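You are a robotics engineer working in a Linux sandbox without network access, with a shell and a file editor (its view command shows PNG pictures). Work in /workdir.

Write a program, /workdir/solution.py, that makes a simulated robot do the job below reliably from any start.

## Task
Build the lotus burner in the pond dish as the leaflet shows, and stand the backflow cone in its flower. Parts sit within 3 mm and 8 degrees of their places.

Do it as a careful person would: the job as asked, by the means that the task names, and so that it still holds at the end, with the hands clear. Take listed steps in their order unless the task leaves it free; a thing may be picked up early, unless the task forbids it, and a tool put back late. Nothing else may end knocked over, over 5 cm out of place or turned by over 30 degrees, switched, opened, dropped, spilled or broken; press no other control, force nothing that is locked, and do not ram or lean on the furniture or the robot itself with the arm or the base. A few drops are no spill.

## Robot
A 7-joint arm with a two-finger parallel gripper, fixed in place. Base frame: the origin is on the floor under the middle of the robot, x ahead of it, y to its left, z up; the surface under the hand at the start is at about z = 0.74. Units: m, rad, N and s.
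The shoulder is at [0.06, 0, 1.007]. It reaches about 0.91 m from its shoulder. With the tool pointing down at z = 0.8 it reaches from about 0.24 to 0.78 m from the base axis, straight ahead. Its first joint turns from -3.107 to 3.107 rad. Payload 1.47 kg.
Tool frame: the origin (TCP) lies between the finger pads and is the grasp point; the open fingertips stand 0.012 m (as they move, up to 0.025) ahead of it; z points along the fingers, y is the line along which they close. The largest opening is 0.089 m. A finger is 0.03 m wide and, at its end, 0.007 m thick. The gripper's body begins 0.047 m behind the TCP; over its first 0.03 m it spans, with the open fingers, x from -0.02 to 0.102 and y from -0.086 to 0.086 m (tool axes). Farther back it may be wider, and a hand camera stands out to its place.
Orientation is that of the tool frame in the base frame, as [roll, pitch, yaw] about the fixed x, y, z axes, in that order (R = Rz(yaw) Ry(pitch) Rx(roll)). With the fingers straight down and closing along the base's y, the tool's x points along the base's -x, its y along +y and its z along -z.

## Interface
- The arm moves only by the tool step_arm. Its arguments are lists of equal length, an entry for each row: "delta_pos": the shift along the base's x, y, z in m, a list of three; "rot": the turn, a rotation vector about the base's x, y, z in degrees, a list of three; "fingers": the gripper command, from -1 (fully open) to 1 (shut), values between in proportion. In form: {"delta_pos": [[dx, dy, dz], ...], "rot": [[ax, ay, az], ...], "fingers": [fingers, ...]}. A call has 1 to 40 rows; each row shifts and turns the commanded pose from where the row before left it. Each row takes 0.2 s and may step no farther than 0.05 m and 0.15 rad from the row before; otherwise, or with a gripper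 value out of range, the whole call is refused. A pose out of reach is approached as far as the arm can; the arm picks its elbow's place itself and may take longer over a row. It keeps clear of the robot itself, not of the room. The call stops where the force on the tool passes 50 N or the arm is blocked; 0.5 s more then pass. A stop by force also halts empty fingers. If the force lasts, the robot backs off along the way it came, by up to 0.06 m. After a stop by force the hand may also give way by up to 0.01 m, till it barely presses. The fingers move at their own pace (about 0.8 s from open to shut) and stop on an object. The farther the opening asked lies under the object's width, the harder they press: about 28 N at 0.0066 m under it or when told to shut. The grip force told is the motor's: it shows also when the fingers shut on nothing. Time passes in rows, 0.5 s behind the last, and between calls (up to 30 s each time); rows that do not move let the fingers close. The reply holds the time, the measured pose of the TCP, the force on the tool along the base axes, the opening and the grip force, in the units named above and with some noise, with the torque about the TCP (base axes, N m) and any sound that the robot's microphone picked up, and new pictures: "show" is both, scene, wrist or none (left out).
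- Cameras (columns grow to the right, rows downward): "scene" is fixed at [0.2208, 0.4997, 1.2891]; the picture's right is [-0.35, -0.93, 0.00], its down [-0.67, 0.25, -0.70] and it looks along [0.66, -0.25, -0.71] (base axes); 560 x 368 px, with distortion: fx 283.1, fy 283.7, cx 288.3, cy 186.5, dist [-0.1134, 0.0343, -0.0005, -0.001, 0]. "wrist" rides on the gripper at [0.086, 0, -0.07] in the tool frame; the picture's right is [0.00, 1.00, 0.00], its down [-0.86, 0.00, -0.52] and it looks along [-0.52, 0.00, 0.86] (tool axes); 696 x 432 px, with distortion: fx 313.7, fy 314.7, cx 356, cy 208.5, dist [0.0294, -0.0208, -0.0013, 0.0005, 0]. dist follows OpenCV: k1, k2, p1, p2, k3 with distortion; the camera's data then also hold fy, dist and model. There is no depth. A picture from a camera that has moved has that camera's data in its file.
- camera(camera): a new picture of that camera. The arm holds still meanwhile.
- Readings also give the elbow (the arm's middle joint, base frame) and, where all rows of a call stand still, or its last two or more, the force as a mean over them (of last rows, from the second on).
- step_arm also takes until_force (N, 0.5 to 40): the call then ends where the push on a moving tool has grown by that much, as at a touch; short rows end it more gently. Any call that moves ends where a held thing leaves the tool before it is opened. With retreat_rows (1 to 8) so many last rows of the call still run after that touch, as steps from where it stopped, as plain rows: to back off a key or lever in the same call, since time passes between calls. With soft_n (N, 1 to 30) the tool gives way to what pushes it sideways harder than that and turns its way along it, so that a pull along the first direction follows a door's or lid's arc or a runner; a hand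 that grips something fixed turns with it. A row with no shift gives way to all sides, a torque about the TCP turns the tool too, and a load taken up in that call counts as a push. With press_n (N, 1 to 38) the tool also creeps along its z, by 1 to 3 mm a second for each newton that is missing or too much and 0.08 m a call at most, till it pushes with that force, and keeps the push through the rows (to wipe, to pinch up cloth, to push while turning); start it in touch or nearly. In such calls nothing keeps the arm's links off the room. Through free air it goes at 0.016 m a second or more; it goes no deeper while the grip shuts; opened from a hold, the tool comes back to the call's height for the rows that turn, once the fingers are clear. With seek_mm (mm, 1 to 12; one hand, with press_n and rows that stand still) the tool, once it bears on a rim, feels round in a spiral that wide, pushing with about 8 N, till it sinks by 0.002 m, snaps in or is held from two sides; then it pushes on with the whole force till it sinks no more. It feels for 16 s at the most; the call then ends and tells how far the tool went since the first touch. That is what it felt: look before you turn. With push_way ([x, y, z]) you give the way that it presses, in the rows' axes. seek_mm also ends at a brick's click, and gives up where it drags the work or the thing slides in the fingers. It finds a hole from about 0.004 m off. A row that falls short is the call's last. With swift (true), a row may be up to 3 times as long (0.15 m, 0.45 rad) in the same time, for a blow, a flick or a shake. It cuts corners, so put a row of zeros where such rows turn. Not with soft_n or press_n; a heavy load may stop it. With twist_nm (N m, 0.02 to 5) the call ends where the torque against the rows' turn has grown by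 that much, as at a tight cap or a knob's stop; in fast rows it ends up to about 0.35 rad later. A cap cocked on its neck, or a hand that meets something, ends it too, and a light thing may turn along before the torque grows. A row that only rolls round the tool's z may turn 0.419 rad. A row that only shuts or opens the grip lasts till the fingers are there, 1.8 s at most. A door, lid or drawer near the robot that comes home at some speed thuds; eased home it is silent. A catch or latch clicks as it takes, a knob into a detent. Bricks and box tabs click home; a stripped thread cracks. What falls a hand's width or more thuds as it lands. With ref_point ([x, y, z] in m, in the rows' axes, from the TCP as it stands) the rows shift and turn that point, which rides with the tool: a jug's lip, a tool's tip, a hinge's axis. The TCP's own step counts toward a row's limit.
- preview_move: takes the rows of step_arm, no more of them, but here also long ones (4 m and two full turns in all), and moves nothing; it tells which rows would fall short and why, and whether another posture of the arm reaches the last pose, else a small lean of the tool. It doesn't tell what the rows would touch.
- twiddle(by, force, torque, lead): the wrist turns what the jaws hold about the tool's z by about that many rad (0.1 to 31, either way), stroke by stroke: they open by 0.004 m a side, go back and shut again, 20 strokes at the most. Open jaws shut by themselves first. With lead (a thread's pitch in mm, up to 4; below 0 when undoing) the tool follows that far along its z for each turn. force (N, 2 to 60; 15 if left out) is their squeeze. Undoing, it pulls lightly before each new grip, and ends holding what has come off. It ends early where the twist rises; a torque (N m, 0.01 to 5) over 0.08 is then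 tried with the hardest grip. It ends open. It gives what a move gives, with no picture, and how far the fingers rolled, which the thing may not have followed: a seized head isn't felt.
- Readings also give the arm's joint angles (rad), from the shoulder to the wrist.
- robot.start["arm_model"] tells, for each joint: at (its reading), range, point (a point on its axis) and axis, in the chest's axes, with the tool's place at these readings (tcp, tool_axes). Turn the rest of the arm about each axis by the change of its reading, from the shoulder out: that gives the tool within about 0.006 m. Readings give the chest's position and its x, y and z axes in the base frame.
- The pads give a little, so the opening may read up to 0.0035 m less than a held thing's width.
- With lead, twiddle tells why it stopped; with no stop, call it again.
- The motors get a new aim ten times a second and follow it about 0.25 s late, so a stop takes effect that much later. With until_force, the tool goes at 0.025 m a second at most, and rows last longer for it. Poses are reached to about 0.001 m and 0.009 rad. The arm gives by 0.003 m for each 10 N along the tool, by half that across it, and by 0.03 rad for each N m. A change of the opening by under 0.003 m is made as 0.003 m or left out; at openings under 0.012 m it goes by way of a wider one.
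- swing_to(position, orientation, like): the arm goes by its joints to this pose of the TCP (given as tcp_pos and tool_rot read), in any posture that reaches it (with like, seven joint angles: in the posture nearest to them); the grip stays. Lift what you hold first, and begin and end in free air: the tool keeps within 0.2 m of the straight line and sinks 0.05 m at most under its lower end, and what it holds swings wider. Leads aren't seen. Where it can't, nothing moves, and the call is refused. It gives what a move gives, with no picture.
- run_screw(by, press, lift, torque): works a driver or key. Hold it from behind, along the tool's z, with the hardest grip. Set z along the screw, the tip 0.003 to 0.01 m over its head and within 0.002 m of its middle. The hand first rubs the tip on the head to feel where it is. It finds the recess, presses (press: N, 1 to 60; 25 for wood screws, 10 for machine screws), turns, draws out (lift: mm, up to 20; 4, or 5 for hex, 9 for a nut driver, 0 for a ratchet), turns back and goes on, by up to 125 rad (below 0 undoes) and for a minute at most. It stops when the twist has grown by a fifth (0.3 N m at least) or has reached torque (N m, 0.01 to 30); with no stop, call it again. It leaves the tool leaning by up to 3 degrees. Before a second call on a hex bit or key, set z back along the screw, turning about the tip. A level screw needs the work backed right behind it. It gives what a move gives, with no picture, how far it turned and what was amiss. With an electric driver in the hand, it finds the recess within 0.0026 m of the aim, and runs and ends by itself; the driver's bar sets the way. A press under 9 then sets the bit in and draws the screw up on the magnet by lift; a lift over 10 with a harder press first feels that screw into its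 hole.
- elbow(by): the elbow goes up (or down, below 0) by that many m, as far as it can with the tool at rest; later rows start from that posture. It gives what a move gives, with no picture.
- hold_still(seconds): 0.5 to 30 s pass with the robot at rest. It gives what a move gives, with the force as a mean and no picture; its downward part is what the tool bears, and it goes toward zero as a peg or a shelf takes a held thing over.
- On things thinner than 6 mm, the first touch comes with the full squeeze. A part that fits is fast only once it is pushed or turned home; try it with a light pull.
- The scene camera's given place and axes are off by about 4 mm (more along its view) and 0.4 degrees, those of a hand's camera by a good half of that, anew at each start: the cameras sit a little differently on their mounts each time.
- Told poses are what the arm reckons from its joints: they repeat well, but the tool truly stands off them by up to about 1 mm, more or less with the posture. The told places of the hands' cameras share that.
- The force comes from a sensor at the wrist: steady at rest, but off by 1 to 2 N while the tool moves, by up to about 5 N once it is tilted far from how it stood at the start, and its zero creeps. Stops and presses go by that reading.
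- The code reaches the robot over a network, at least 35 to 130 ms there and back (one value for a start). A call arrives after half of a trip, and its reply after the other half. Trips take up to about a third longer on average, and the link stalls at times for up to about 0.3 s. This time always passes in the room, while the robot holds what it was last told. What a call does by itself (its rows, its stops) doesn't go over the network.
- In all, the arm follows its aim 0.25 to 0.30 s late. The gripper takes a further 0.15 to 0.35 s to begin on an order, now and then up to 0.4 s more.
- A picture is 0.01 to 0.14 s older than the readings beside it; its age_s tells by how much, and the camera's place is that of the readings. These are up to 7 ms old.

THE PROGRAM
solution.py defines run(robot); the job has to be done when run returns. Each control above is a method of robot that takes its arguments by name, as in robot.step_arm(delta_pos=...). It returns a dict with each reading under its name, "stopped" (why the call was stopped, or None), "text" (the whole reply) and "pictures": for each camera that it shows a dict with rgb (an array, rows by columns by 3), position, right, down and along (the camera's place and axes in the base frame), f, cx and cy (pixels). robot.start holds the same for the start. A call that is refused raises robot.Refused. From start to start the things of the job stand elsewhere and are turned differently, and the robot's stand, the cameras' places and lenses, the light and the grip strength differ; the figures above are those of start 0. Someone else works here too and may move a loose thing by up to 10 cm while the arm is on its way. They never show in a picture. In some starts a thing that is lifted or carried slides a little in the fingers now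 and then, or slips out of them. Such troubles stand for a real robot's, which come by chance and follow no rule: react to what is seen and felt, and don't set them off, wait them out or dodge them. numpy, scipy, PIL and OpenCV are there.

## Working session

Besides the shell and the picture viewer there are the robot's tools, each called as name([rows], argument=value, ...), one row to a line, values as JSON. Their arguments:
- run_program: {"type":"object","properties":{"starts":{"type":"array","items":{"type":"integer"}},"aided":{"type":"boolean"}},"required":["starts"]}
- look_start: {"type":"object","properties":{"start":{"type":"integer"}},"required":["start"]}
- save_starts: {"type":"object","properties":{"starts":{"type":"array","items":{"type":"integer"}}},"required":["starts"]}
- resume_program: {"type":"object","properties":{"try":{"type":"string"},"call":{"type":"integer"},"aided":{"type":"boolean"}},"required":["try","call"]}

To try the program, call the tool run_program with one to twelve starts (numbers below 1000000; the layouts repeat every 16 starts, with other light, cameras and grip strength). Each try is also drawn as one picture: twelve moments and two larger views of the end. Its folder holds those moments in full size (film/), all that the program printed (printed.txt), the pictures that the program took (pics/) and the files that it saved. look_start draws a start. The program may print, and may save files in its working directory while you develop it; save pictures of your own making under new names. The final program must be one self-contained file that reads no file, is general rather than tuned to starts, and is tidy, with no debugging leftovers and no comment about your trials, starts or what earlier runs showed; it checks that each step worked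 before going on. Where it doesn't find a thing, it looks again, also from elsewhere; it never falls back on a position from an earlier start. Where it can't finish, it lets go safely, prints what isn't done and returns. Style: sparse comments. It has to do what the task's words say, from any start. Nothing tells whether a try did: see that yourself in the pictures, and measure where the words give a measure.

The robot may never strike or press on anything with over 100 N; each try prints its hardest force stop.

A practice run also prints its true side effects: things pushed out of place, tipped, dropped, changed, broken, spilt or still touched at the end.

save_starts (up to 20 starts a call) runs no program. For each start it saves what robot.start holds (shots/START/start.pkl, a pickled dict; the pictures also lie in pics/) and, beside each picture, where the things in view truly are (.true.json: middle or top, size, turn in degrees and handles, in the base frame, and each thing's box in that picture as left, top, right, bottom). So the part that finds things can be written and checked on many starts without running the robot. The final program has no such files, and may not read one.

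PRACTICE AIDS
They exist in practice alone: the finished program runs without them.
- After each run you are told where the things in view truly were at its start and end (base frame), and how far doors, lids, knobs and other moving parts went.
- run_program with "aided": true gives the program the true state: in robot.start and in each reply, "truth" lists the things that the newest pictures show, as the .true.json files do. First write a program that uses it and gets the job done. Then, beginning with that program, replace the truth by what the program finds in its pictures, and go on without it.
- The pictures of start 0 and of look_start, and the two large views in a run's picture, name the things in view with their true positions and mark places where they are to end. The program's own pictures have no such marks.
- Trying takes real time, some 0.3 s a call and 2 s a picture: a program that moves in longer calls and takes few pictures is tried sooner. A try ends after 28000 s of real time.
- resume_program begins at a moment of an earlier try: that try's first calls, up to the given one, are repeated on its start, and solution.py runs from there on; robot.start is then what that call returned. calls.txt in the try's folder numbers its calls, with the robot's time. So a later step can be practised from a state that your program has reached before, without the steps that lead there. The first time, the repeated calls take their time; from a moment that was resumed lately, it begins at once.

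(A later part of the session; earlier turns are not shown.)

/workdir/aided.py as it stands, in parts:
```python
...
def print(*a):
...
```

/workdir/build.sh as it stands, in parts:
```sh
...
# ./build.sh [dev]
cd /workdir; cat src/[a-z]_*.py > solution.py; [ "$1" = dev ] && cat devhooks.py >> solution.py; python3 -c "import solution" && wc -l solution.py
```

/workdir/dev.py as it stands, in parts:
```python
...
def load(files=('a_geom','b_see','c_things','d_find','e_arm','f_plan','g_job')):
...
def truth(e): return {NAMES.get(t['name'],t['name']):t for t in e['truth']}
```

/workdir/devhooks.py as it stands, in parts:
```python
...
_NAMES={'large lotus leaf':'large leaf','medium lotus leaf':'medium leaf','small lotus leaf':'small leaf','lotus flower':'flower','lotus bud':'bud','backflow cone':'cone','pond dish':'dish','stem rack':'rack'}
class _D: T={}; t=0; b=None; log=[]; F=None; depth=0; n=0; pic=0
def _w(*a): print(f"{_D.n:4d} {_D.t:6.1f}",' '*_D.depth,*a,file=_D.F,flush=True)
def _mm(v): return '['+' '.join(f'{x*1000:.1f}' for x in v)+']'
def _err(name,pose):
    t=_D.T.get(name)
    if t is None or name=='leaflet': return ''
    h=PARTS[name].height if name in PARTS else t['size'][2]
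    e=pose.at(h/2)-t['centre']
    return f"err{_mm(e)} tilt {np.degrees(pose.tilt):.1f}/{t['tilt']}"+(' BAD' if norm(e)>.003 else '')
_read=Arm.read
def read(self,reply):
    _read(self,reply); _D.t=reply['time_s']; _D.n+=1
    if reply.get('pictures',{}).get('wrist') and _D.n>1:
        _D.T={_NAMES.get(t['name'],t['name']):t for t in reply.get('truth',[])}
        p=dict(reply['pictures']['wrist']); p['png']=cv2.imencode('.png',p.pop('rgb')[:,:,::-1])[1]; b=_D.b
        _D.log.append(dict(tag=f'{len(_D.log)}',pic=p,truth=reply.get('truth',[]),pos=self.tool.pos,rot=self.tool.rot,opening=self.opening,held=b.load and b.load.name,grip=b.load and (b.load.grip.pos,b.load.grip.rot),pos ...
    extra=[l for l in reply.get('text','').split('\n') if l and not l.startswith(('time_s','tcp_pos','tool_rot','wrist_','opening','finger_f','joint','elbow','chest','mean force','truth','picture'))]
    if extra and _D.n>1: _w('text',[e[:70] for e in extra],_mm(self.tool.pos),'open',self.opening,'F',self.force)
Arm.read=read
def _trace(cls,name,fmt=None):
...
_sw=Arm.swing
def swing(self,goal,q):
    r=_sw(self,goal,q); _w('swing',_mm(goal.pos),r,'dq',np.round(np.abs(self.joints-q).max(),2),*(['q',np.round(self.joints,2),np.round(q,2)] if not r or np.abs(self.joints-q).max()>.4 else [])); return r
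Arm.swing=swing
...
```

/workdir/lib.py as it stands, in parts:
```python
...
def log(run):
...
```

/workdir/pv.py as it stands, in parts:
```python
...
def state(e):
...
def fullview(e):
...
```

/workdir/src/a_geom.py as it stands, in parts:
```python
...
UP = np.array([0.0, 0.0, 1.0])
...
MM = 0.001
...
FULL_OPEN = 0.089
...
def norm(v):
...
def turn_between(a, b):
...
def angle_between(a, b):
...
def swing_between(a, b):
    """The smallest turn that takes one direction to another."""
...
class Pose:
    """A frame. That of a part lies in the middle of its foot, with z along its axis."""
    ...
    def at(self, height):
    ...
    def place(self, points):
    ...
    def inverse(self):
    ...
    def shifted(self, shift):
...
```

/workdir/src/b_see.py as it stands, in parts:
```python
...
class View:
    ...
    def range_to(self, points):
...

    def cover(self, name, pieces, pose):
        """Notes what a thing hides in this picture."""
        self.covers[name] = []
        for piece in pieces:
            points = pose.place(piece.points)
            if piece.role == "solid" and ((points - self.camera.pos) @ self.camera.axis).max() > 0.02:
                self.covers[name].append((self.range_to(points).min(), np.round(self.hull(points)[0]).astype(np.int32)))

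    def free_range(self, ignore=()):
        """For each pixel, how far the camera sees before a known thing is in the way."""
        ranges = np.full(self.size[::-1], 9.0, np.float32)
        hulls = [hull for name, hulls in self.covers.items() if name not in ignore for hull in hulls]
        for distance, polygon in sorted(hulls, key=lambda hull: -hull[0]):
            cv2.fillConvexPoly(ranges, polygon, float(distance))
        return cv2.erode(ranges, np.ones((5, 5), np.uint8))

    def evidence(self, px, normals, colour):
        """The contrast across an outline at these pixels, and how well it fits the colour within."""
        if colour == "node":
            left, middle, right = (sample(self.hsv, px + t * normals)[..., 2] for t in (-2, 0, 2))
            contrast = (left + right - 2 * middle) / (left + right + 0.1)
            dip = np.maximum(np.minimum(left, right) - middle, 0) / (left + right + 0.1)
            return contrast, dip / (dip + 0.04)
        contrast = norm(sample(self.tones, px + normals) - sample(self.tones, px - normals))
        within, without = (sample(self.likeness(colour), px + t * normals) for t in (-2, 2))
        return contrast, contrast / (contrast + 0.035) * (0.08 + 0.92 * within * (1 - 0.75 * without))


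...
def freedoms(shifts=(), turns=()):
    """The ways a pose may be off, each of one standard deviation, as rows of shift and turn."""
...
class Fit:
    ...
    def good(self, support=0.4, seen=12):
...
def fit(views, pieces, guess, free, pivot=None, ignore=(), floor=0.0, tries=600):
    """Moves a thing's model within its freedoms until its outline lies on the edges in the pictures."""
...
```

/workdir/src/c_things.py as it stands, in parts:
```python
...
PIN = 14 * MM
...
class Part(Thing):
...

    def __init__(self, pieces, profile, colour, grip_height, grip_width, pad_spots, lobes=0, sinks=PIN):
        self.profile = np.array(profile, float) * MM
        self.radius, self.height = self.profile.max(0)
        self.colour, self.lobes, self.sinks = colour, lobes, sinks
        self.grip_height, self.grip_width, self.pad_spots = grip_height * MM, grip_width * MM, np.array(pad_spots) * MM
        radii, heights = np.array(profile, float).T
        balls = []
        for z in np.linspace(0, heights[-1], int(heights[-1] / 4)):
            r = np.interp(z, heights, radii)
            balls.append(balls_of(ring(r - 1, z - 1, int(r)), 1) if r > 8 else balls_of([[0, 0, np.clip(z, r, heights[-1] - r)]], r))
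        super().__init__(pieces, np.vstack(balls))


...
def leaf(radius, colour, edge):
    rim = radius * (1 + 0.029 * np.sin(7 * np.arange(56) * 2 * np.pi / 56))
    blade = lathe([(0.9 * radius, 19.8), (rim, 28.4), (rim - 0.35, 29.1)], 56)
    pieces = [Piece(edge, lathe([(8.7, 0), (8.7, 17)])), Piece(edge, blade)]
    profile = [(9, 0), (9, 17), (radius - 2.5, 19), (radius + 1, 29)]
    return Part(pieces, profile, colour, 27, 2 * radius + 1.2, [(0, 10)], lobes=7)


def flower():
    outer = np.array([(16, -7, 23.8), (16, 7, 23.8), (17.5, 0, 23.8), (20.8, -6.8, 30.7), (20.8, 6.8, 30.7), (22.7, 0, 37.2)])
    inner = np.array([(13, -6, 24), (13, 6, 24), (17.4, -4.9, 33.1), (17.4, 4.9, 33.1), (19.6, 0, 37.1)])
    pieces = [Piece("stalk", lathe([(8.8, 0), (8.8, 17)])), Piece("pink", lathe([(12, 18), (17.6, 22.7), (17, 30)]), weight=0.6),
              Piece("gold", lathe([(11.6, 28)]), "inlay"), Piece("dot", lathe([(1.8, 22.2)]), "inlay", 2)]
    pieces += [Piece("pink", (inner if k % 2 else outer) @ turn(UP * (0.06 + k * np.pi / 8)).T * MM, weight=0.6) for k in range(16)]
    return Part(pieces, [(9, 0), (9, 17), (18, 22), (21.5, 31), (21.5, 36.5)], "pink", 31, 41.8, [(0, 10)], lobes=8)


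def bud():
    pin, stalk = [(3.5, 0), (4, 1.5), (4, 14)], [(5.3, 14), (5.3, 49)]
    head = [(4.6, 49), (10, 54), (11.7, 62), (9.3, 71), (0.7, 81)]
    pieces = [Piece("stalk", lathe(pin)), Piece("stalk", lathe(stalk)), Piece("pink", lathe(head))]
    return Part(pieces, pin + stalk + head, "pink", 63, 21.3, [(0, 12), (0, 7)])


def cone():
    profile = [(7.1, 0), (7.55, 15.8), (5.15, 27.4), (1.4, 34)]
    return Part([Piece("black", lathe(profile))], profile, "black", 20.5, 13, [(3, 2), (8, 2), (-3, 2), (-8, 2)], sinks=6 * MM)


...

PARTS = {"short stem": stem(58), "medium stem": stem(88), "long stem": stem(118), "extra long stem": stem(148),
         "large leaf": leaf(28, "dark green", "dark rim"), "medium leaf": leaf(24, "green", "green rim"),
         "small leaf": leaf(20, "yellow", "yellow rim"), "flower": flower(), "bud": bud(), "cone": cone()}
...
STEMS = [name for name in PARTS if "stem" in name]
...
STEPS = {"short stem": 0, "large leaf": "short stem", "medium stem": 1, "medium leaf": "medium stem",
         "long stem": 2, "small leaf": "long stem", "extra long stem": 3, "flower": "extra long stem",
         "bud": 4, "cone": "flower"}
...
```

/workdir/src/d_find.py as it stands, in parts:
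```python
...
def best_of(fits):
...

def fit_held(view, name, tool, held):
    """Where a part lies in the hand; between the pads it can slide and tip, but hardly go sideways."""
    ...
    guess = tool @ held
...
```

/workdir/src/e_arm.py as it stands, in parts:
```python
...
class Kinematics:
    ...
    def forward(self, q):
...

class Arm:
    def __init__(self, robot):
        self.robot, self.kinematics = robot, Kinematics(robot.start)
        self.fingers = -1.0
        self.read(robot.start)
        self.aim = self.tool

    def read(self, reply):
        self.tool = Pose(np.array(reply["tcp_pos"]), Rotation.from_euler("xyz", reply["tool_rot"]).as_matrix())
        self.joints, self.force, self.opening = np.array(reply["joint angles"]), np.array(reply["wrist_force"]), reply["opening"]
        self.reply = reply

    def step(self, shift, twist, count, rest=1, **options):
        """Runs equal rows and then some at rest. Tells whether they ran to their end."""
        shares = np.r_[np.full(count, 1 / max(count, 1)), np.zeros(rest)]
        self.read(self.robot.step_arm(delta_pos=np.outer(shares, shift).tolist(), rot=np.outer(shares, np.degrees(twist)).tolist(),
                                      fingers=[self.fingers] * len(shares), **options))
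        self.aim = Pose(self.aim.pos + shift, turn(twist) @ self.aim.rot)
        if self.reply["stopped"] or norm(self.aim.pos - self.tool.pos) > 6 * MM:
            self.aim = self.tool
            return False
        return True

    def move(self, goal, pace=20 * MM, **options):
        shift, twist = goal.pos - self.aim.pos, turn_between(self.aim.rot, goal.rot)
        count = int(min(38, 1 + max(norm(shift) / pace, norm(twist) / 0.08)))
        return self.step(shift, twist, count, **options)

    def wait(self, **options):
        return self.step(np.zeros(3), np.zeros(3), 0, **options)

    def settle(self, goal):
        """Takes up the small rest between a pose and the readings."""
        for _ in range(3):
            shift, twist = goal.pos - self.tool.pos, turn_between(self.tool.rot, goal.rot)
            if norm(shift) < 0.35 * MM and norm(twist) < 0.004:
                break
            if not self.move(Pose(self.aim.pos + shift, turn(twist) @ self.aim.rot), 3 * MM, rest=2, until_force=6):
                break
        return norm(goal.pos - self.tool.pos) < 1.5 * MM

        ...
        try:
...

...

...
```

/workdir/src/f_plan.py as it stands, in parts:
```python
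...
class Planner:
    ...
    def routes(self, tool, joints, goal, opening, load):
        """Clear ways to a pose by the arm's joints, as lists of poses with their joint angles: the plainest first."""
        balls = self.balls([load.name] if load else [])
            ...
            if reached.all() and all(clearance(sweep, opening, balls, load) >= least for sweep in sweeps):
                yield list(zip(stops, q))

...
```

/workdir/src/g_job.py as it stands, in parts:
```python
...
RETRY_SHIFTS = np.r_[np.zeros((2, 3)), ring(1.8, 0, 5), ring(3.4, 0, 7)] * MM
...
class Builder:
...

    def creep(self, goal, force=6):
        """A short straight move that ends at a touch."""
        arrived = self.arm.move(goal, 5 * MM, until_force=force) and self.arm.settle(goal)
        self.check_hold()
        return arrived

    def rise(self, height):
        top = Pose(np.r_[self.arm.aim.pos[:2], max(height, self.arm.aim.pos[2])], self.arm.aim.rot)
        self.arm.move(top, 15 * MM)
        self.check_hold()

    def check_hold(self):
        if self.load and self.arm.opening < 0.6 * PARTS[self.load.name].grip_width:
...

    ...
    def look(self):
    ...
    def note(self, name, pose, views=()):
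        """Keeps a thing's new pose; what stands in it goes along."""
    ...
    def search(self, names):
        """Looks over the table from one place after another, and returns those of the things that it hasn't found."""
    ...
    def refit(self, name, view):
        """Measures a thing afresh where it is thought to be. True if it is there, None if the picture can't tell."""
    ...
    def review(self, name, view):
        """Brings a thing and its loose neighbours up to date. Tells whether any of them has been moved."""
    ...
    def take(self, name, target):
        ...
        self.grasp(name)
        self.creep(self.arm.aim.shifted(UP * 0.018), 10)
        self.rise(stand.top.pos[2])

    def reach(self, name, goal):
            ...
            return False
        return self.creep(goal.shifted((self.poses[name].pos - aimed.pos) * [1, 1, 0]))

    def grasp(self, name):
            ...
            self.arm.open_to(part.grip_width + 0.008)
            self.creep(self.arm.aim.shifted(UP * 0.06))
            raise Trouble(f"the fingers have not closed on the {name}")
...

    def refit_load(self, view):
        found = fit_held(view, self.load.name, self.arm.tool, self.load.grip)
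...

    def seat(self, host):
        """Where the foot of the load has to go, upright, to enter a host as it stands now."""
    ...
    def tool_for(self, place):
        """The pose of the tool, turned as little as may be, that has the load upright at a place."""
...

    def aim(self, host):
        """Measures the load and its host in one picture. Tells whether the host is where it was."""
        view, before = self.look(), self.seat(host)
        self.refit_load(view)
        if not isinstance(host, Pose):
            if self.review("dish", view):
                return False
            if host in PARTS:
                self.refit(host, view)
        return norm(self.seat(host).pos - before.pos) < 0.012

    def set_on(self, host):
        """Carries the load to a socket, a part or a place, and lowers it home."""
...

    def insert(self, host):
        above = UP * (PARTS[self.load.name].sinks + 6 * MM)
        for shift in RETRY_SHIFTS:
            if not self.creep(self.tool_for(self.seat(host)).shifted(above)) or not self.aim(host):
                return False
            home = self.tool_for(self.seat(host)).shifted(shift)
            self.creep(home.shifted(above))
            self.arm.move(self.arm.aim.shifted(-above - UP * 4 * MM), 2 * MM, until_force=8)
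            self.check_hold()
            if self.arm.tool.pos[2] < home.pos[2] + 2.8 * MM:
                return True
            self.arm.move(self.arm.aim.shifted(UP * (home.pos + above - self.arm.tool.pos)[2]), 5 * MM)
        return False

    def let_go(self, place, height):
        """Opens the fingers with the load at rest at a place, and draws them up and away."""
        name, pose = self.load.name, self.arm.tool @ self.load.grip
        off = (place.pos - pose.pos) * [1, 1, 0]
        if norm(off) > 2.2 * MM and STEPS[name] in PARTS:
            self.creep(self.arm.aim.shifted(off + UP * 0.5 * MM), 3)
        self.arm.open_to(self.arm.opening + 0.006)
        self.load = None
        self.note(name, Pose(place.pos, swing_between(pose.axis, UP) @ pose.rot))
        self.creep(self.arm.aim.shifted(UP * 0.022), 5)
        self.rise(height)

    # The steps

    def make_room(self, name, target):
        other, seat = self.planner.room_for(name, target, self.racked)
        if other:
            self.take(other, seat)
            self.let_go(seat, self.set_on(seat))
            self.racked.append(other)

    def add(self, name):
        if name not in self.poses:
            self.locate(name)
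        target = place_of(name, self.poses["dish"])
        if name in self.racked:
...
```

```bash
cd /workdir
python3 - <<'E'
p='src/e_arm.py'; s=open(p).read()
s=s[:s.index("class Arm:")]+'''class Arm:
    def __init__(self, robot):
        self.robot, self.kinematics = robot, Kinematics(robot.start)
        self.fingers = -1.0
        self.read(robot.start)
        self.aim = self.tool.pos

    def read(self, reply):
        self.tool = Pose(np.array(reply["tcp_pos"]), Rotation.from_euler("xyz", reply["tool_rot"]).as_matrix())
        self.joints, self.opening, self.reply = np.array(reply["joint angles"]), reply["opening"], reply

    def step(self, shift, twist=np.zeros(3), pace=15 * MM, **options):
        """A straight move in equal rows, and one row at rest. Tells whether it ran to its end."""
        count = int(min(38, np.ceil(max(norm(shift) / pace, norm(twist) / 0.08))))
        shares = np.r_[np.full(count, 1 / max(count, 1)), 0]
        self.read(self.robot.step_arm(delta_pos=np.outer(shares, shift).tolist(), rot=np.outer(shares, np.degrees(twist)).tolist(),
                                      fingers=[self.fingers] * len(shares), **options))
        self.aim = self.aim + shift
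        arrived = not self.reply["stopped"] and norm(self.aim - self.tool.pos) < 7 * MM
        if not arrived:
            self.aim = self.tool.pos
        return arrived

    def move(self, goal, **options):
        arrived = self.step(goal.pos - self.aim, turn_between(self.tool.rot, goal.rot), **options)
        if arrived and norm(goal.pos - self.tool.pos) > MM:
            arrived = self.step(0.8 * (goal.pos - self.tool.pos), **options)
        return arrived

    def swing(self, joints, goal, leg=1.1):
        """Goes by the joints, in legs so short that the way is the one that was checked."""
        stops = np.linspace(self.joints, joints, 2 + int(np.abs(joints - self.joints).max() / leg))[1:]
        poses = list(map(Pose, *self.kinematics.forward(stops)[:2]))[:-1] + [goal]
        for like, pose in zip(stops, poses):
            try:
                self.read(self.robot.swing_to(position=pose.pos.tolist(), like=like.tolist(),
                                              orientation=Rotation.from_matrix(pose.rot).as_euler("xyz").tolist()))
            except self.robot.Refused:
                return leg > 0.5 and self.swing(joints, goal, leg / 2)
            arrived = not self.reply["stopped"] and norm(pose.pos - self.tool.pos) < 7 * MM
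            self.aim = pose.pos if arrived else self.tool.pos
            if not arrived:
                return False
        return True

    def open_to(self, width):
        self.fingers = float(np.clip(1 - 2 * width / FULL_OPEN, -1, 1))
        self.step(np.zeros(3))

    def picture(self):
        self.step(np.zeros(3), show="wrist")
        return self.reply["pictures"]["wrist"]
'''
open(p,'w').write(s)

p='src/f_plan.py'; s=open(p).read()
s=s.replace("yield list(zip(stops, q))","yield list(zip(q, stops))").replace("as lists of poses with their joint angles","as lists of joint angles with their poses")
open(p,'w').write(s)

p='src/b_see.py'; s=open(p).read()
old=s[s.index("    def cover("):s.index("    def evidence(")]
new='''    def cover(self, name, pieces, pose):
        """Notes what a thing hides in this picture."""
        self.covers[name] = []
        for piece in pieces:
            points = pose.place(piece.points)
            ahead = (points - self.camera.pos) @ self.camera.axis > 0.02
            if piece.role == "solid" and ahead.sum() > 2:
                outline = np.round(self.hull(points[ahead])[0]).astype(np.int32)
                self.covers[name].append((outline, self.range_to(points).min(), points[:, 2].max()))

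    def free_range(self, ignore=()):
        """For each pixel, how far the camera sees at least before a known thing is in the way."""
        x, y = np.meshgrid(*[(np.arange(n) - c).astype(np.float32) / f for n, c, f in zip(self.size, self.centre, self.focal)])
        up = self.camera.rot[2].astype(np.float32)
        descent = np.maximum(-(x * up[0] + y * up[1] + up[2]) / np.sqrt(x * x + y * y + 1), 1e-3)
        ranges = np.full(self.size[::-1], 9.0, np.float32)
        for outline, nearest, top in (hull for name, hulls in self.covers.items() if name not in ignore for hull in hulls):
            low, high = np.clip([outline.min(0), outline.max(0) + 1], 0, self.size)
            if (high > low).all():
                patch = np.s_[low[1]:high[1], low[0]:high[0]]
                hidden = cv2.fillConvexPoly(np.zeros(ranges[patch].shape, np.uint8), (outline - low).astype(np.int32), 1)
                reach = np.maximum(nearest, (self.camera.pos[2] - top) / descent[patch])
                np.minimum(ranges[patch], reach, out=ranges[patch], where=hidden > 0, casting="unsafe")
        return cv2.erode(ranges, np.ones((5, 5), np.uint8))

'''
s=s.replace(old,new); open(p,'w').write(s)

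p='src/d_find.py'; s=open(p).read()
old=s[s.index("def fit_held("):]
new='''def fit_held(view, name, tool, held, floor=0.0):
    """Where a part lies in the hand; between the pads it can slide and tip, but hardly go sideways."""
    part, (x, y, z) = PARTS[name], tool.rot.T
    guess = tool @ held
    turns = [y * 0.09, np.cross(y, guess.axis) * (0.015 if name in STEMS else 0.06)] + [guess.axis * 0.15] * bool(part.lobes)
    free = freedoms([x * 2.5 * MM, z * 2.5 * MM, y * 0.7 * MM], turns)
    steady = free * np.r_[0.1, 0.1, 0.6, [0.1] * len(turns)][:, None]
    ignore = [name] if name == "cone" else [name, "hand"]
    kept, slid = (fit([view], part.pieces, guess, ways, guess.at(part.grip_height), ignore, floor, tries)
                  for ways, tries in ((steady, 0), (free, 900)))
    if angle_between(slid.pose.axis, guess.axis) > 0.08 or slid.support < 0.3:
        slid = best_of([slid, fit([view], part.pieces, slid.pose, free * 1.3, slid.pose.at(part.grip_height), ignore, floor, 1500)])
    gain = slid.support - kept.support
    return slid if gain > 0.06 or (gain > 0.01 and norm(slid.pose.pos - kept.pose.pos) > 1.2 * MM) else kept
'''
s=s.replace(old,new); open(p,'w').write(s)

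p='src/g_job.py'; s=open(p).read()
def rep(a,b,new):
    global s
    i=s.index(a); s=s[:i]+new+s[s.index(b,i):]
rep("    def creep(","    def check_hold(",'''    def creep(self, goal, force=6):
        """A short straight move, to a pose or by a shift, that ends at a touch."""
        arrived = (self.arm.move if isinstance(goal, Pose) else self.arm.step)(goal, pace=5 * MM, until_force=force)
        self.check_hold()
        return arrived

    def rise(self, height):
        self.arm.step(UP * max(0, height - self.arm.aim[2]))
        self.check_hold()

''')
s=s.replace("self.creep(self.arm.aim.shifted(UP * 0.018), 10)","self.creep(UP * 0.018, 10)").replace("self.creep(self.arm.aim.shifted(UP * 0.06))","self.creep(UP * 0.06)")
s=s.replace("return self.creep(goal.shifted((self.poses[name].pos - aimed.pos) * [1, 1, 0]))","off = (self.poses[name].pos - aimed.pos) * [1, 1, 0]\n        return norm(off) < 0.7 * MM or self.creep(off)")
rep("    def refit_load(","    def seat(",'''    def refit_load(self, view, floor=0.0):
        found = fit_held(view, self.load.name, self.arm.tool, self.load.grip, floor)
        if found.good(0.22, 10):
            self.load.grip = self.arm.tool.inverse() @ found.pose
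            view.cover(self.load.name, PARTS[self.load.name].pieces, found.pose)
        return found.good(0.22, 10)

''')
rep("    def aim(","    def set_on(",'''    def aim(self, host):
        """Measures the load and its host in one picture. Tells whether both are still much as they were."""
        view, before = self.look(), self.seat(host)
        self.refit_load(view)
        if not isinstance(host, Pose):
            if self.review("dish", view):
                return False
            if host in PARTS:
                self.refit(host, view)
        return norm(self.seat(host).pos - before.pos) < 0.012 and (self.arm.tool @ self.load.grip).tilt < 0.06

''')
rep("    def insert(","    # The steps",'''    def insert(self, host):
        part = PARTS[self.load.name]
        above = UP * (part.sinks + 6 * MM)
        if not self.creep(self.tool_for(self.seat(host)).shifted(above)):
            return False
        for shift in RETRY_SHIFTS:
            if not self.aim(host):
                return False
            home = self.tool_for(self.seat(host)).shifted(shift)
            self.creep(home.shifted(above))
            self.arm.step(-above - UP * 3 * MM, pace=2 * MM, until_force=part.push)
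            self.check_hold()
            if self.arm.tool.pos[2] < home.pos[2] + 2.8 * MM and self.sits_on(host):
                return True
            self.creep(UP * (home.pos + above - self.arm.aim)[2], 10)
        return False

    def sits_on(self, host):
        """Whether the load has gone home, rather than tipped or slid in the fingers."""
        seat = self.seat(host)
        if self.load.name == "cone":
            return True
        seen = self.refit_load(self.look(), 0.0 if PARTS[self.load.name].lobes else seat.pos[2] + PIN)
        pose = self.arm.tool @ self.load.grip
        return seen and pose.tilt < 0.13 and norm((pose.at(PIN) - seat.at(PIN)) * [0.7, 0.7, 1]) < 4 * MM

    def let_go(self, place, height):
        """Opens the fingers with the load at rest at a place, and draws them up and away."""
        name, pose = self.load.name, self.arm.tool @ self.load.grip
        off = (place.pos - pose.pos) * [1, 1, 0]
        if norm(off) > 2.2 * MM and STEPS[name] in PARTS:
            self.creep(off, 3)
        self.arm.open_to(self.arm.opening + 0.006)
        self.load = None
        self.note(name, Pose(place.pos, swing_between(pose.axis, UP) @ pose.rot))
        self.creep(UP * 0.022, 5)
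        self.rise(height)

''')
open(p,'w').write(s)
p='src/c_things.py'; s=open(p).read()
s=s.replace("lobes=0, sinks=PIN):","lobes=0, sinks=PIN, push=8):").replace("self.colour, self.lobes, self.sinks = colour, lobes, sinks","self.colour, self.lobes, self.sinks, self.push = colour, lobes, sinks, push")
s=s.replace("[(0, 12), (0, 7)])","[(0, 12), (0, 7)], push=4)").replace("sinks=6 * MM)","sinks=6 * MM, push=4)").replace("lobes=7)","lobes=7, push=5)").replace("lobes=8)","lobes=8, push=5)")
open(p,'w').write(s)

p='devhooks.py'; s=open(p).read()
s=s.replace("""    e=pose.at(h/2)-t['centre']
""","""    e=pose.at(h/2)-t['centre']; o=np.median(_D.E[-15:],0) if len(_D.E)>3 else 0
    if norm(e)<.006: _D.E.append(e)
    e=e-o
""").replace("class _D: T={};","class _D: E=[]; T={};").replace("norm(e)>.003","norm(e)>.0025")
s=s.replace("""def swing(self,goal,q):
    r=_sw(self,goal,q); _w('swing',_mm(goal.pos),r,""","""def swing(self,q,goal,leg=1.1):
    r=_sw(self,q,goal,leg); _w('swing',_mm(goal.pos),r,leg,""")
s=s.replace("'F',self.force)","'F',reply['wrist_force'])").replace("e[:70]","e[:(220 if _D.t<80 else 50)]")
s+='''_trace(Builder,'sits_on',lambda s,r,*a:r)
'''
open(p,'w').write(s)
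E
cat > rep.py <<'E'
"""rep.py NNN : one line per run of that batch + notable trace lines"""
import sys,glob,re,pickle,numpy as np
from dev import *
S=load(); from sol import *
for d in sorted(sum([glob.glob(f'runs/{b}_start*') for b in sys.argv[1].split(',')],[]),key=lambda d:int(d.split('start')[1])):
    T=open(d+'/trace.txt').read().split('\n'); cur=''; notes=[]; ins=0
    for l in T:
        w=l.split()
        if len(w)<3: continue
        if w[2]=='add': cur=' '.join(w[3:]); ins=0
        if w[2]=='sits_on' or 'stopped in row' in l: pass
        if re.search(r'BAD|EXC|False|find_again|put_back|locate|out of reach|refus',l) and not (cur in('','short stem') and ('find_' in l or 'locate' in l)): notes.append(f'   {cur[:8]}: '+re.sub(r' +',' ',l)[:130])
    print(d[5:],'pics',sum('PIC' in l for l in T),T[-2][:40],open(d+'/printed.txt').read().strip().split('\n')[-1][:60],'notes',len(notes))
    for n in notes[:int(sys.argv[2]) if len(sys.argv)>2 else 8]: print(n)
E
./build.sh dev; export OMP_NUM_THREADS=1; python3 - <<'E'
from pv import *
import time
L=log('013_start11')
for i in(51,52,53):
    e=L[i]; P,tool,m,g=state(e); g=state(L[51])[3]; v=fullview(e); t0=time.time(); v.free_range(); t1=time.time(); f=fit_held(v,'bud',tool,g); T=truth(e)['bud']
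    print(round(t1-t0,3),round(time.time()-t1,2),f.support,f.seen,(f.pose.at(.0405)-T['centre'])*1000,np.degrees(f.pose.tilt),T['tilt'])
E
```

```text
1371 solution.py
0.008 0.05 0.6439665111782429 150.0 [ 2.17019763 -1.04338606  0.47463383] 0.3225193392137965 0
0.004 0.04 0.5693868111572018 150.0 [ 2.16463985 -1.32760653  0.28636895] 1.0761688902967737 1
0.005 0.07 0.5722403704353176 155.0 [ 1.89870908 -1.63172679  1.21409603] 15.258759609072586 14
```

run_program(starts=[3,4,11,13,10,1], aided=true)

```text
start 3: the program ran to its end; ended at 593 s after 351 calls; force stops 0; side effects: none; picture: runs/015_start3/film.png
truly, at the start (base frame, m): pond dish middle [0.589, 0.19, 0.757], turned -147.0 degrees; short stem middle [0.618, 0.423, 0.775], turned -92.0 degrees; large lotus leaf middle [0.522, 0.0, 0.754], turned -18.0 degrees; medium stem middle [0.623, 0.558, 0.79], turned -92.0 degrees; medium lotus leaf middle [0.583, -0.12, 0.754], turned 116.0 degrees; long stem middle [0.616, 0.378, 0.805], turned -92.0 degrees; small lotus leaf middle [0.7, -0.084, 0.754], turned -146.0 degrees; extra long stem middle [0.622, 0.513, 0.82], turned -92.0 degrees; lotus flower middle [0.609, -0.036, 0.758], turned 139.0 degrees; lotus bud middle [0.5, 0.446, 0.78], turned 61.0 degrees; backflow cone middle [0.462, -0.122, 0.757], turned 48.0 degrees
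truly, at the end (base frame, m): pond dish middle [0.589, 0.19, 0.757], turned -147.0 degrees; short stem middle [0.544, 0.205, 0.789], turned -2.0 degrees; large lotus leaf middle [0.544, 0.205, 0.818], turned 4.0 degrees; medium stem middle [0.556, 0.161, 0.804], turned 9.0 degrees; medium lotus leaf middle [0.557, 0.161, 0.848], turned 147.0 degrees; long stem middle [0.6, 0.15, 0.819], turned -21.0 degrees; small lotus leaf middle [0.6, 0.151, 0.878], turned -122.0 degrees; extra long stem middle [0.63, 0.182, 0.834], turned -87.0 degrees; lotus flower middle [0.63, 0.182, 0.912], turned 154.0 degrees; lotus bud middle [0.624, 0.232, 0.8], turned -163.0 degrees; backflow cone middle [0.631, 0.182, 0.933], turned 82.0 degrees; stem rack middle [0.62, 0.468, 0.75], turned -92.0 degrees
Trouble: the bud can't be set down as it is held.
The lotus burner is built and the cone stands in its flower.

start 4: the program ran to its end; ended at 480 s after 261 calls; force stops 0; side effects: none; picture: runs/015_start4/film.png
truly, at the start (base frame, m): pond dish middle [0.706, 0.09, 0.757], turned -49.0 degrees; short stem middle [0.693, 0.381, 0.775], turned -90.0 degrees; large lotus leaf middle [0.48, 0.133, 0.754], turned 118.0 degrees; medium stem middle [0.692, 0.516, 0.79], turned -90.0 degrees; medium lotus leaf middle [0.605, -0.152, 0.754], turned -180.0 degrees; long stem middle [0.693, 0.336, 0.805], turned -90.0 degrees; small lotus leaf middle [0.683, -0.3, 0.754], turned 40.0 degrees; extra long stem middle [0.692, 0.471, 0.82], turned -90.0 degrees; lotus flower middle [0.675, -0.142, 0.758], turned 94.0 degrees; lotus bud middle [0.469, 0.525, 0.78], turned 145.0 degrees; backflow cone middle [0.627, -0.203, 0.757], turned -168.0 degrees
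truly, at the end (base frame, m): pond dish middle [0.706, 0.09, 0.757], turned -49.0 degrees; short stem middle [0.699, 0.044, 0.789], turned 34.0 degrees; large lotus leaf middle [0.698, 0.044, 0.818], turned 104.0 degrees; medium stem middle [0.74, 0.062, 0.804], turned -109.0 degrees; medium lotus leaf middle [0.74, 0.062, 0.848], turned -144.0 degrees; long stem middle [0.745, 0.106, 0.819], turned 131.0 degrees; small lotus leaf middle [0.745, 0.106, 0.878], turned 74.0 degrees; extra long stem middle [0.708, 0.132, 0.834], turned -161.0 degrees; lotus flower middle [0.708, 0.132, 0.912], turned 118.0 degrees; lotus bud middle [0.66, 0.119, 0.8], turned 44.0 degrees; backflow cone middle [0.709, 0.132, 0.933], turned -136.0 degrees; stem rack middle [0.693, 0.427, 0.75], turned -90.0 degrees; leaflet middle [0.9, 0.481, 0.873], turned -106.0 degrees
The lotus burner is built and the cone stands in its flower.

start 11: the program ran to its end; ended at 316 s after 188 calls; force stops 0; side effects: none; picture: runs/015_start11/film.png
truly, at the start (base frame, m): pond dish middle [0.665, 0.131, 0.757], turned -95.0 degrees; short stem middle [0.501, 0.391, 0.775], turned -119.0 degrees; large lotus leaf middle [0.879, -0.024, 0.754], turned -143.0 degrees; medium stem middle [0.567, 0.508, 0.79], turned -119.0 degrees; medium lotus leaf middle [0.67, -0.082, 0.754], turned -8.0 degrees; long stem middle [0.479, 0.351, 0.805], turned -119.0 degrees; small lotus leaf middle [0.627, -0.267, 0.754], turned -146.0 degrees; extra long stem middle [0.545, 0.469, 0.82], turned -119.0 degrees; lotus flower middle [0.657, -0.014, 0.758], turned -83.0 degrees; lotus bud middle [0.713, 0.348, 0.78], turned -83.0 degrees; backflow cone middle [0.569, -0.116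, 0.757], turned 69.0 degrees; stem rack middle [0.523, 0.43, 0.75], turned -119.0 degrees
truly, at the end (base frame, m): pond dish middle [0.665, 0.131, 0.757], turned -95.0 degrees; short stem middle [0.627, 0.105, 0.789], turned 165.0 degrees; large lotus leaf middle [0.627, 0.104, 0.818], turned -41.0 degrees; medium stem middle [0.668, 0.088, 0.804], turned 174.0 degrees; medium lotus leaf middle [0.641, -0.125, 0.755], turned -19.0 degrees; long stem middle [0.479, 0.351, 0.805], turned -119.0 degrees; small lotus leaf middle [0.627, -0.267, 0.754], turned -146.0 degrees; extra long stem middle [0.501, 0.391, 0.82], turned -122.0 degrees; lotus flower middle [0.657, -0.014, 0.758], turned -83.0 degrees; lotus bud middle [0.713, 0.348, 0.78], turned -83.0 degrees; backflow cone middle [0.569, -0.116, 0.757], turned 69.0 degrees
Trouble: the medium leaf is nowhere to be seen.
Trouble: the medium leaf is nowhere to be seen.
Trouble: the medium leaf is nowhere to be seen.
Trouble: the medium leaf is nowhere to be seen.
Not done: medium leaf, long stem, small leaf, extra long stem, flower, bud, cone; the medium leaf is nowhere to be seen.

start 13: the program ran to its end; ended at 457 s after 250 calls; force stops 0; side effects: none; picture: runs/015_start13/film.png
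truly, at the start (base frame, m): pond dish middle [0.628, 0.215, 0.757], turned -84.0 degrees; short stem middle [0.532, 0.467, 0.775], turned -97.0 degrees; large lotus leaf middle [0.459, 0.013, 0.754], turned 91.0 degrees; medium stem middle [0.548, 0.601, 0.79], turned -97.0 degrees; medium lotus leaf middle [0.643, -0.083, 0.754], turned 99.0 degrees; long stem middle [0.527, 0.423, 0.805], turned -97.0 degrees; small lotus leaf middle [0.756, -0.066, 0.754], turned 79.0 degrees; extra long stem middle [0.543, 0.557, 0.82], turned -97.0 degrees; lotus flower middle [0.543, 0.001, 0.758], turned -107.0 degrees; lotus bud middle [0.46, 0.282, 0.78], turned 85.0 degrees; backflow cone middle [0.573, -0.058, 0.757], turned -12.0 degrees
truly, at the end (base frame, m): pond dish middle [0.628, 0.215, 0.757], turned -84.0 degrees; large lotus leaf middle [0.596, 0.182, 0.818], turned 108.0 degrees; medium lotus leaf middle [0.64, 0.173, 0.848], turned 123.0 degrees; long stem middle [0.67, 0.206, 0.819], turned 15.0 degrees; small lotus leaf middle [0.67, 0.207, 0.878], turned 103.0 degrees; extra long stem middle [0.655, 0.248, 0.834], turned -48.0 degrees; lotus flower middle [0.655, 0.248, 0.912], turned -83.0 degrees; lotus bud middle [0.607, 0.265, 0.8], turned -149.0 degrees; backflow cone middle [0.656, 0.248, 0.933], turned 16.0 degrees; stem rack middle [0.537, 0.512, 0.75], turned -97.0 degrees; leaflet middle [0.837, 0.607, 0.873], turned -73.0 degrees
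The lotus burner is built and the cone stands in its flower.

start 10: the program ran to its end; ended at 428 s after 240 calls; force stops 0; side effects: none; picture: runs/015_start10/film.png
truly, at the start (base frame, m): pond dish middle [0.638, 0.128, 0.757], turned -122.0 degrees; short stem middle [0.625, 0.351, 0.775], turned -86.0 degrees; large lotus leaf middle [0.829, -0.134, 0.754], turned 39.0 degrees; medium stem middle [0.615, 0.486, 0.79], turned -86.0 degrees; medium lotus leaf middle [0.558, -0.221, 0.754], turned 23.0 degrees; long stem middle [0.628, 0.307, 0.805], turned -86.0 degrees; small lotus leaf middle [0.634, -0.219, 0.754], turned -66.0 degrees; extra long stem middle [0.618, 0.441, 0.82], turned -86.0 degrees; lotus flower middle [0.553, -0.295, 0.758], turned 166.0 degrees; lotus bud middle [0.44, 0.417, 0.78], turned 50.0 degrees; backflow cone middle [0.457, 0.029, 0.757], turned -99.0 degrees
truly, at the end (base frame, m): pond dish middle [0.638, 0.128, 0.757], turned -122.0 degrees; short stem middle [0.592, 0.122, 0.789], turned -12.0 degrees; large lotus leaf middle [0.592, 0.122, 0.818], turned 92.0 degrees; medium lotus leaf middle [0.621, 0.088, 0.848], turned 86.0 degrees; long stem middle [0.665, 0.096, 0.819], turned -105.0 degrees; small lotus leaf middle [0.665, 0.096, 0.878], turned -37.0 degrees; extra long stem middle [0.679, 0.138, 0.834], turned -51.0 degrees; lotus flower middle [0.679, 0.139, 0.912], turned -151.0 degrees; lotus bud middle [0.652, 0.181, 0.8], turned 125.0 degrees; backflow cone middle [0.679, 0.139, 0.933], turned -91.0 degrees; stem rack middle [0.621, 0.396, 0.75], turned -86.0 degrees; leaflet middle [0.909, 0.426, 0.873], turned -91.0 degrees
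The lotus burner is built and the cone stands in its flower.

start 1: the program ran to its end; ended at 505 s after 282 calls; force stops 0; side effects: none; picture: runs/015_start1/film.png
truly, at the start (base frame, m): pond dish middle [0.588, 0.171, 0.757], turned -4.0 degrees; short stem middle [0.572, 0.454, 0.775], turned -109.0 degrees; large lotus leaf middle [0.673, -0.217, 0.754], turned 69.0 degrees; medium stem middle [0.616, 0.582, 0.79], turned -109.0 degrees; medium lotus leaf middle [0.398, 0.018, 0.754], turned -130.0 degrees; long stem middle [0.558, 0.412, 0.805], turned -109.0 degrees; small lotus leaf middle [0.543, -0.003, 0.754], turned 12.0 degrees; extra long stem middle [0.601, 0.539, 0.82], turned -109.0 degrees; lotus flower middle [0.563, -0.119, 0.758], turned -109.0 degrees; lotus bud middle [0.683, 0.43, 0.78], turned -139.0 degrees; backflow cone middle [0.763, -0.127, 0.757], turned 149.0 degrees; stem rack middle [0.587, 0.497, 0.75], turned -109.0 degrees
truly, at the end (base frame, m): pond dish middle [0.588, 0.171, 0.757], turned -4.0 degrees; short stem middle [0.616, 0.133, 0.789], turned 149.0 degrees; large lotus leaf middle [0.615, 0.133, 0.818], turned 101.0 degrees; medium stem middle [0.631, 0.175, 0.804], turned 154.0 degrees; medium lotus leaf middle [0.631, 0.176, 0.848], turned -115.0 degrees; long stem middle [0.603, 0.21, 0.819], turned 157.0 degrees; small lotus leaf middle [0.603, 0.21, 0.878], turned 34.0 degrees; extra long stem middle [0.56, 0.202, 0.834], turned -147.0 degrees; lotus flower middle [0.56, 0.203, 0.912], turned -73.0 degrees; lotus bud middle [0.535, 0.158, 0.8], turned -155.0 degrees; backflow cone middle [0.56, 0.204, 0.933], turned -179.0 degrees; stem rack middle [0.587, 0.497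, 0.75], turned -109.0 degrees
The lotus burner is built and the cone stands in its flower.
```

```bash
cd /workdir && python3 rep.py 015 10
```

```text
015_start1 pics 76  283  505.1  END cpu 31 The lotus burner is built and the cone stands in its flower. notes 9
   short st:  14 28.0 fit_flat rack sup 0.42 seen 96 err[2.5 -0.4 -0.3] tilt 0.0/0 BAD
   short st:  29 57.1 fit_held short stem sup 0.31 seen 124 err[-2.8 -1.7 -1.3] tilt 1.7/3 BAD
   short st:  32 61.9 fit_held short stem sup 0.43 seen 124 err[-2.9 -1.5 -0.8] tilt 0.3/1 BAD
   short st:  35 67.2 fit_held short stem sup 0.33 seen 97 err[-2.2 -1.9 -0.8] tilt 0.3/2 BAD
   large le:  42 77.0 fit_standing flower sup 0.44 seen 89 err[-2.6 0.5 0.3] tilt 0.0/0 BAD
   bud:  236 429.7 fit_held bud sup 0.46 seen 124 err[2.6 4.8 0.2] tilt 10.2/0 BAD
   bud:  236 429.7 -> False
   bud:  242 438.7 -> False
   bud:  252 452.8 -> False
015_start3 pics 94  352  593.3  END cpu 33 The lotus burner is built and the cone stands in its flower. notes 30
   medium s:  101 181.8 fit_held medium stem sup 0.32 seen 186 err[1.7 -4.3 2.2] tilt 2.0/1 BAD
   medium s:  105 188.5 fit_held medium stem sup 0.30 seen 186 err[0.3 -3.8 1.8] tilt 1.6/6 BAD
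   medium s:  110 196.3 fit_held medium stem sup 0.30 seen 190 err[1.7 -6.0 3.1] tilt 1.4/5 BAD
   medium s:  114 201.4 fit_held medium stem sup 0.33 seen 191 err[1.6 -5.5 2.5] tilt 1.1/7 BAD
   medium s:  118 206.2 fit_held medium stem sup 0.28 seen 189 err[2.1 -6.2 2.7] tilt 0.5/6 BAD
   medium s:  122 210.9 fit_held medium stem sup 0.29 seen 189 err[1.8 -5.9 3.3] tilt 0.1/5 BAD
   medium s:  126 215.5 fit_held medium stem sup 0.28 seen 189 err[1.6 -5.2 2.9] tilt 0.4/5 BAD
   medium s:  131 222.6 fit_held medium stem sup 0.27 seen 191 err[1.7 -6.4 3.0] tilt 0.7/6 BAD
   medium s:  131 222.6 fit_flat dish sup 0.69 seen 302 err[-0.6 4.8 -1.8] tilt 0.0/0 BAD
   medium s:  135 227.4 fit_held medium stem sup 0.29 seen 191 err[1.2 -6.2 2.8] tilt 0.8/6 BAD
015_start4 pics 73  262  480.0  END cpu 36 The lotus burner is built and the cone stands in its flower. notes 1
   bud:  224 409.3 fit_standing bud sup 0.68 seen 90 err[-2.3 1.2 0.3] tilt 0.0/0 BAD
015_start10 pics 65  241  427.8  END cpu 22 The lotus burner is built and the cone stands in its flower. notes 0
015_start11 pics 66  189  316.1  END cpu 25 Not done: medium leaf, long stem, small leaf, extra long ste notes 49
   medium l:  105 180.2 fit_standing medium leaf sup 0.03 seen 106 err[27.7 41.6 -0.3] tilt 0.0/56 BAD
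   medium l:  109 184.4 fit_standing medium leaf sup 0.02 seen 89 err[28.8 42.9 -0.3] tilt 0.0/57 BAD
   medium l:  109 184.4 find_again medium leaf 
   medium l:  109 184.4 find_standing medium leaf sup 0.30 seen 91 err[9.1 9.4 -0.4] tilt 0.0/57 BAD
   medium l:  115 196.4 find_standing medium leaf sup 0.32 seen 78 err[7.3 10.2 -0.6] tilt 0.0/57 BAD
   medium l:  117 199.0 find_standing medium leaf sup 0.28 seen 110 err[7.6 10.3 -0.6] tilt 0.0/57 BAD
   medium l:  119 203.1 find_standing medium leaf sup 0.32 seen 138 err[7.4 11.1 -0.7] tilt 0.0/57 BAD
   medium l:  121 207.2 find_standing medium leaf sup 0.32 seen 138 err[7.4 11.1 -0.7] tilt 0.0/57 BAD
   medium l:  123 210.3 find_standing medium leaf sup 0.31 seen 155 err[7.4 11.1 -0.7] tilt 0.0/57 BAD
   medium l:  126 215.7 find_standing medium leaf sup 0.30 seen 197 err[7.5 11.0 -0.7] tilt 0.0/57 BAD
015_start13 pics 69  251  456.6  END cpu 29 The lotus burner is built and the cone stands in its flower. notes 1
   bud:  226 414.4 fit_held bud sup 0.54 seen 118 err[2.4 -1.3 -0.8] tilt 2.6/0 BAD
```

```bash
cd /workdir && ls -ld --time-style=full-iso runs/01[2-5]_*/ runs/01[2-5]_*/solution.py runs/01[2-5]_*/film.png | awk '{print $7,$9}' | cut -c1-8,19- | sort | awk 'NR%3==0' | tr '\n' ';'; echo; grep "add medium leaf" -A16 runs/015_start11/trace.txt | cut -c1-200 | head -18; grep -m2 "stopped" runs/015_start11/trace.txt;  grep "add medium leaf" -A12 runs/013_start11/trace.txt | cut -c1-200 | head -18; grep -c "find_again" runs/013_start11/trace.txt runs/015_start4/trace.txt
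```

```text
00:00:00 runs/012_start11/film.png;00:00:00 runs/012_start4/film.png;00:00:00 runs/013_start3/film.png;00:00:00 runs/015_start1/film.png;00:00:00 runs/015_start13/film.png;11:56:01 runs/012_start3/solution.py;11:56:03 runs/012_start4/solution.py;12:03:53 runs/012_start0/;12:04:28 runs/012_start4/;12:08:32 runs/013_start4/solution.py;12:08:50 runs/013_start11/solution.py;12:48:19 runs/013_start3/;13:01:03 runs/014_start4/;13:04:37 runs/015_start4/solution.py;13:05:32 runs/015_start11/solution.py;13:42:33 runs/015_start13/;13:47:41 runs/015_start3/;
 100  172.2  add medium leaf
 100  172.2   take medium leaf [668.5 87.2 834.0]
 102  175.1    swing [670.7 -82.0 845.1] True 1.1 dq 0.0
 103  175.9    PIC 28
 103  175.9    fit_standing flower sup 0.60 seen 72 err[-0.7 -0.5 0.9] tilt 0.0/0
 103  175.9    fit_standing cone sup 0.89 seen 20 err[-0.4 -0.0 0.0] tilt 0.0/0
 103  175.9    fit_standing medium leaf sup 0.82 seen 89 err[-0.1 0.3 0.7] tilt 0.0/0
 105  180.2    PIC 29
 105  180.2    fit_standing medium leaf sup 0.03 seen 106 err[27.7 41.6 -0.3] tilt 0.0/56 BAD
 108  183.6    swing [670.5 -82.6 845.3] True 1.1 dq 0.01
 109  184.4    PIC 30
 109  184.4    fit_standing flower sup 0.61 seen 72 err[-0.9 -0.4 0.9] tilt 0.0/0
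 109  184.4    fit_standing cone sup 0.89 seen 21 err[-0.7 -0.2 0.0] tilt 0.0/0
 109  184.4    fit_standing medium leaf sup 0.02 seen 89 err[28.8 42.9 -0.3] tilt 0.0/57 BAD
 109  184.4    find_again medium leaf 
 109  184.4     find_standing medium leaf sup 0.30 seen 91 err[9.1 9.4 -0.4] tilt 0.0/57 BAD
 109  184.4     search ['medium leaf']
--
  56   95.2     text ['stopped in row 13: the force on the tool changed b'] [630.9 99.5 841.1] open 0.0576 F [-0.4, 0.2, 0.0]
 172  266.7  add medium leaf
 172  266.7   take medium leaf [668.5 87.2 834.0]
 174  269.2    swing [670.4 -82.4 845.1] True dq 0.01
 175  270.0    PIC 24
 175  270.0    fit_standing flower sup 0.61 seen 72 err[-0.2 -1.1 0.8] tilt 0.0/0
 175  270.0    fit_standing cone sup 0.89 seen 21 err[-0.3 -0.6 -0.0] tilt 0.0/0
 175  270.0    fit_standing medium leaf sup 0.80 seen 89 err[0.2 -0.4 0.7] tilt 0.0/0
 177  274.3    PIC 25
 177  274.3    fit_standing medium leaf sup 0.81 seen 109 err[0.4 -0.7 0.7] tilt 0.0/0
 180  277.6    grasp medium leaf
 181  279.6     -> (0.0492, 'lean 0')
 186  286.2   set_on medium stem
 187  287.6    swing [644.0 83.7 939.2] True dq 0.01
runs/013_start11/trace.txt:0
runs/015_start4/trace.txt:0
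```

```bash
cd /workdir && ls -ld --time-style=full-iso runs/011_*/solution.py runs/011_*/log.pkl runs/015*/log.pkl | awk '{print $7,$9}' | cut -c1-8,24- | sort | tr '\n' ';'; echo; for r in 010_start11 010_start4; do grep -h MOVED runs/$r/printed.txt | awk '{print}' | python3 -c "
import sys,re,numpy as np
for l in sys.stdin:
    v=[np.array(list(map(float,x.replace(',',' ').split()))) for x in re.findall(r'\[(.*?)\]',l)]
    if np.linalg.norm((v[0]-v[1])[:2])>.02: print(l.strip())"; done; python3 pv.py 015_start11 28 29 30 31 raw
```

```text
10:49:07/011_start17/solution.py;10:49:07/011_start9/solution.py;10:49:08/011_start6/solution.py;10:49:08/011_start7/solution.py;10:49:31/011_start20/solution.py;10:49:31/011_start30/solution.py;10:49:32/011_start10/solution.py;10:49:33/011_start3/solution.py;10:50:04/011_start8/solution.py;10:50:06/011_start15/solution.py;10:50:07/011_start12/solution.py;10:50:07/011_start13/solution.py;11:05:26/011_start6/log.pkl;11:05:46/011_start9/log.pkl;11:05:59/011_start20/log.pkl;11:06:09/011_start30/log.pkl;11:06:12/011_start10/log.pkl;11:06:22/011_start7/log.pkl;11:06:29/011_start3/log.pkl;11:06:36/011_start17/log.pkl;11:07:28/011_start12/log.pkl;11:07:37/011_start13/log.pkl;11:07:37/011_start8/log.pkl;11:07:45/011_start15/log.pkl;13:35:29/015_start11/log.pkl;13:40:32/015_start10/log.pkl;13:42:01/015_start13/log.pkl;13:43:09/015_start4/log.pkl;13:44:07/015_start1/log.pkl;13:47:10/015_start3/log.pkl;
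```

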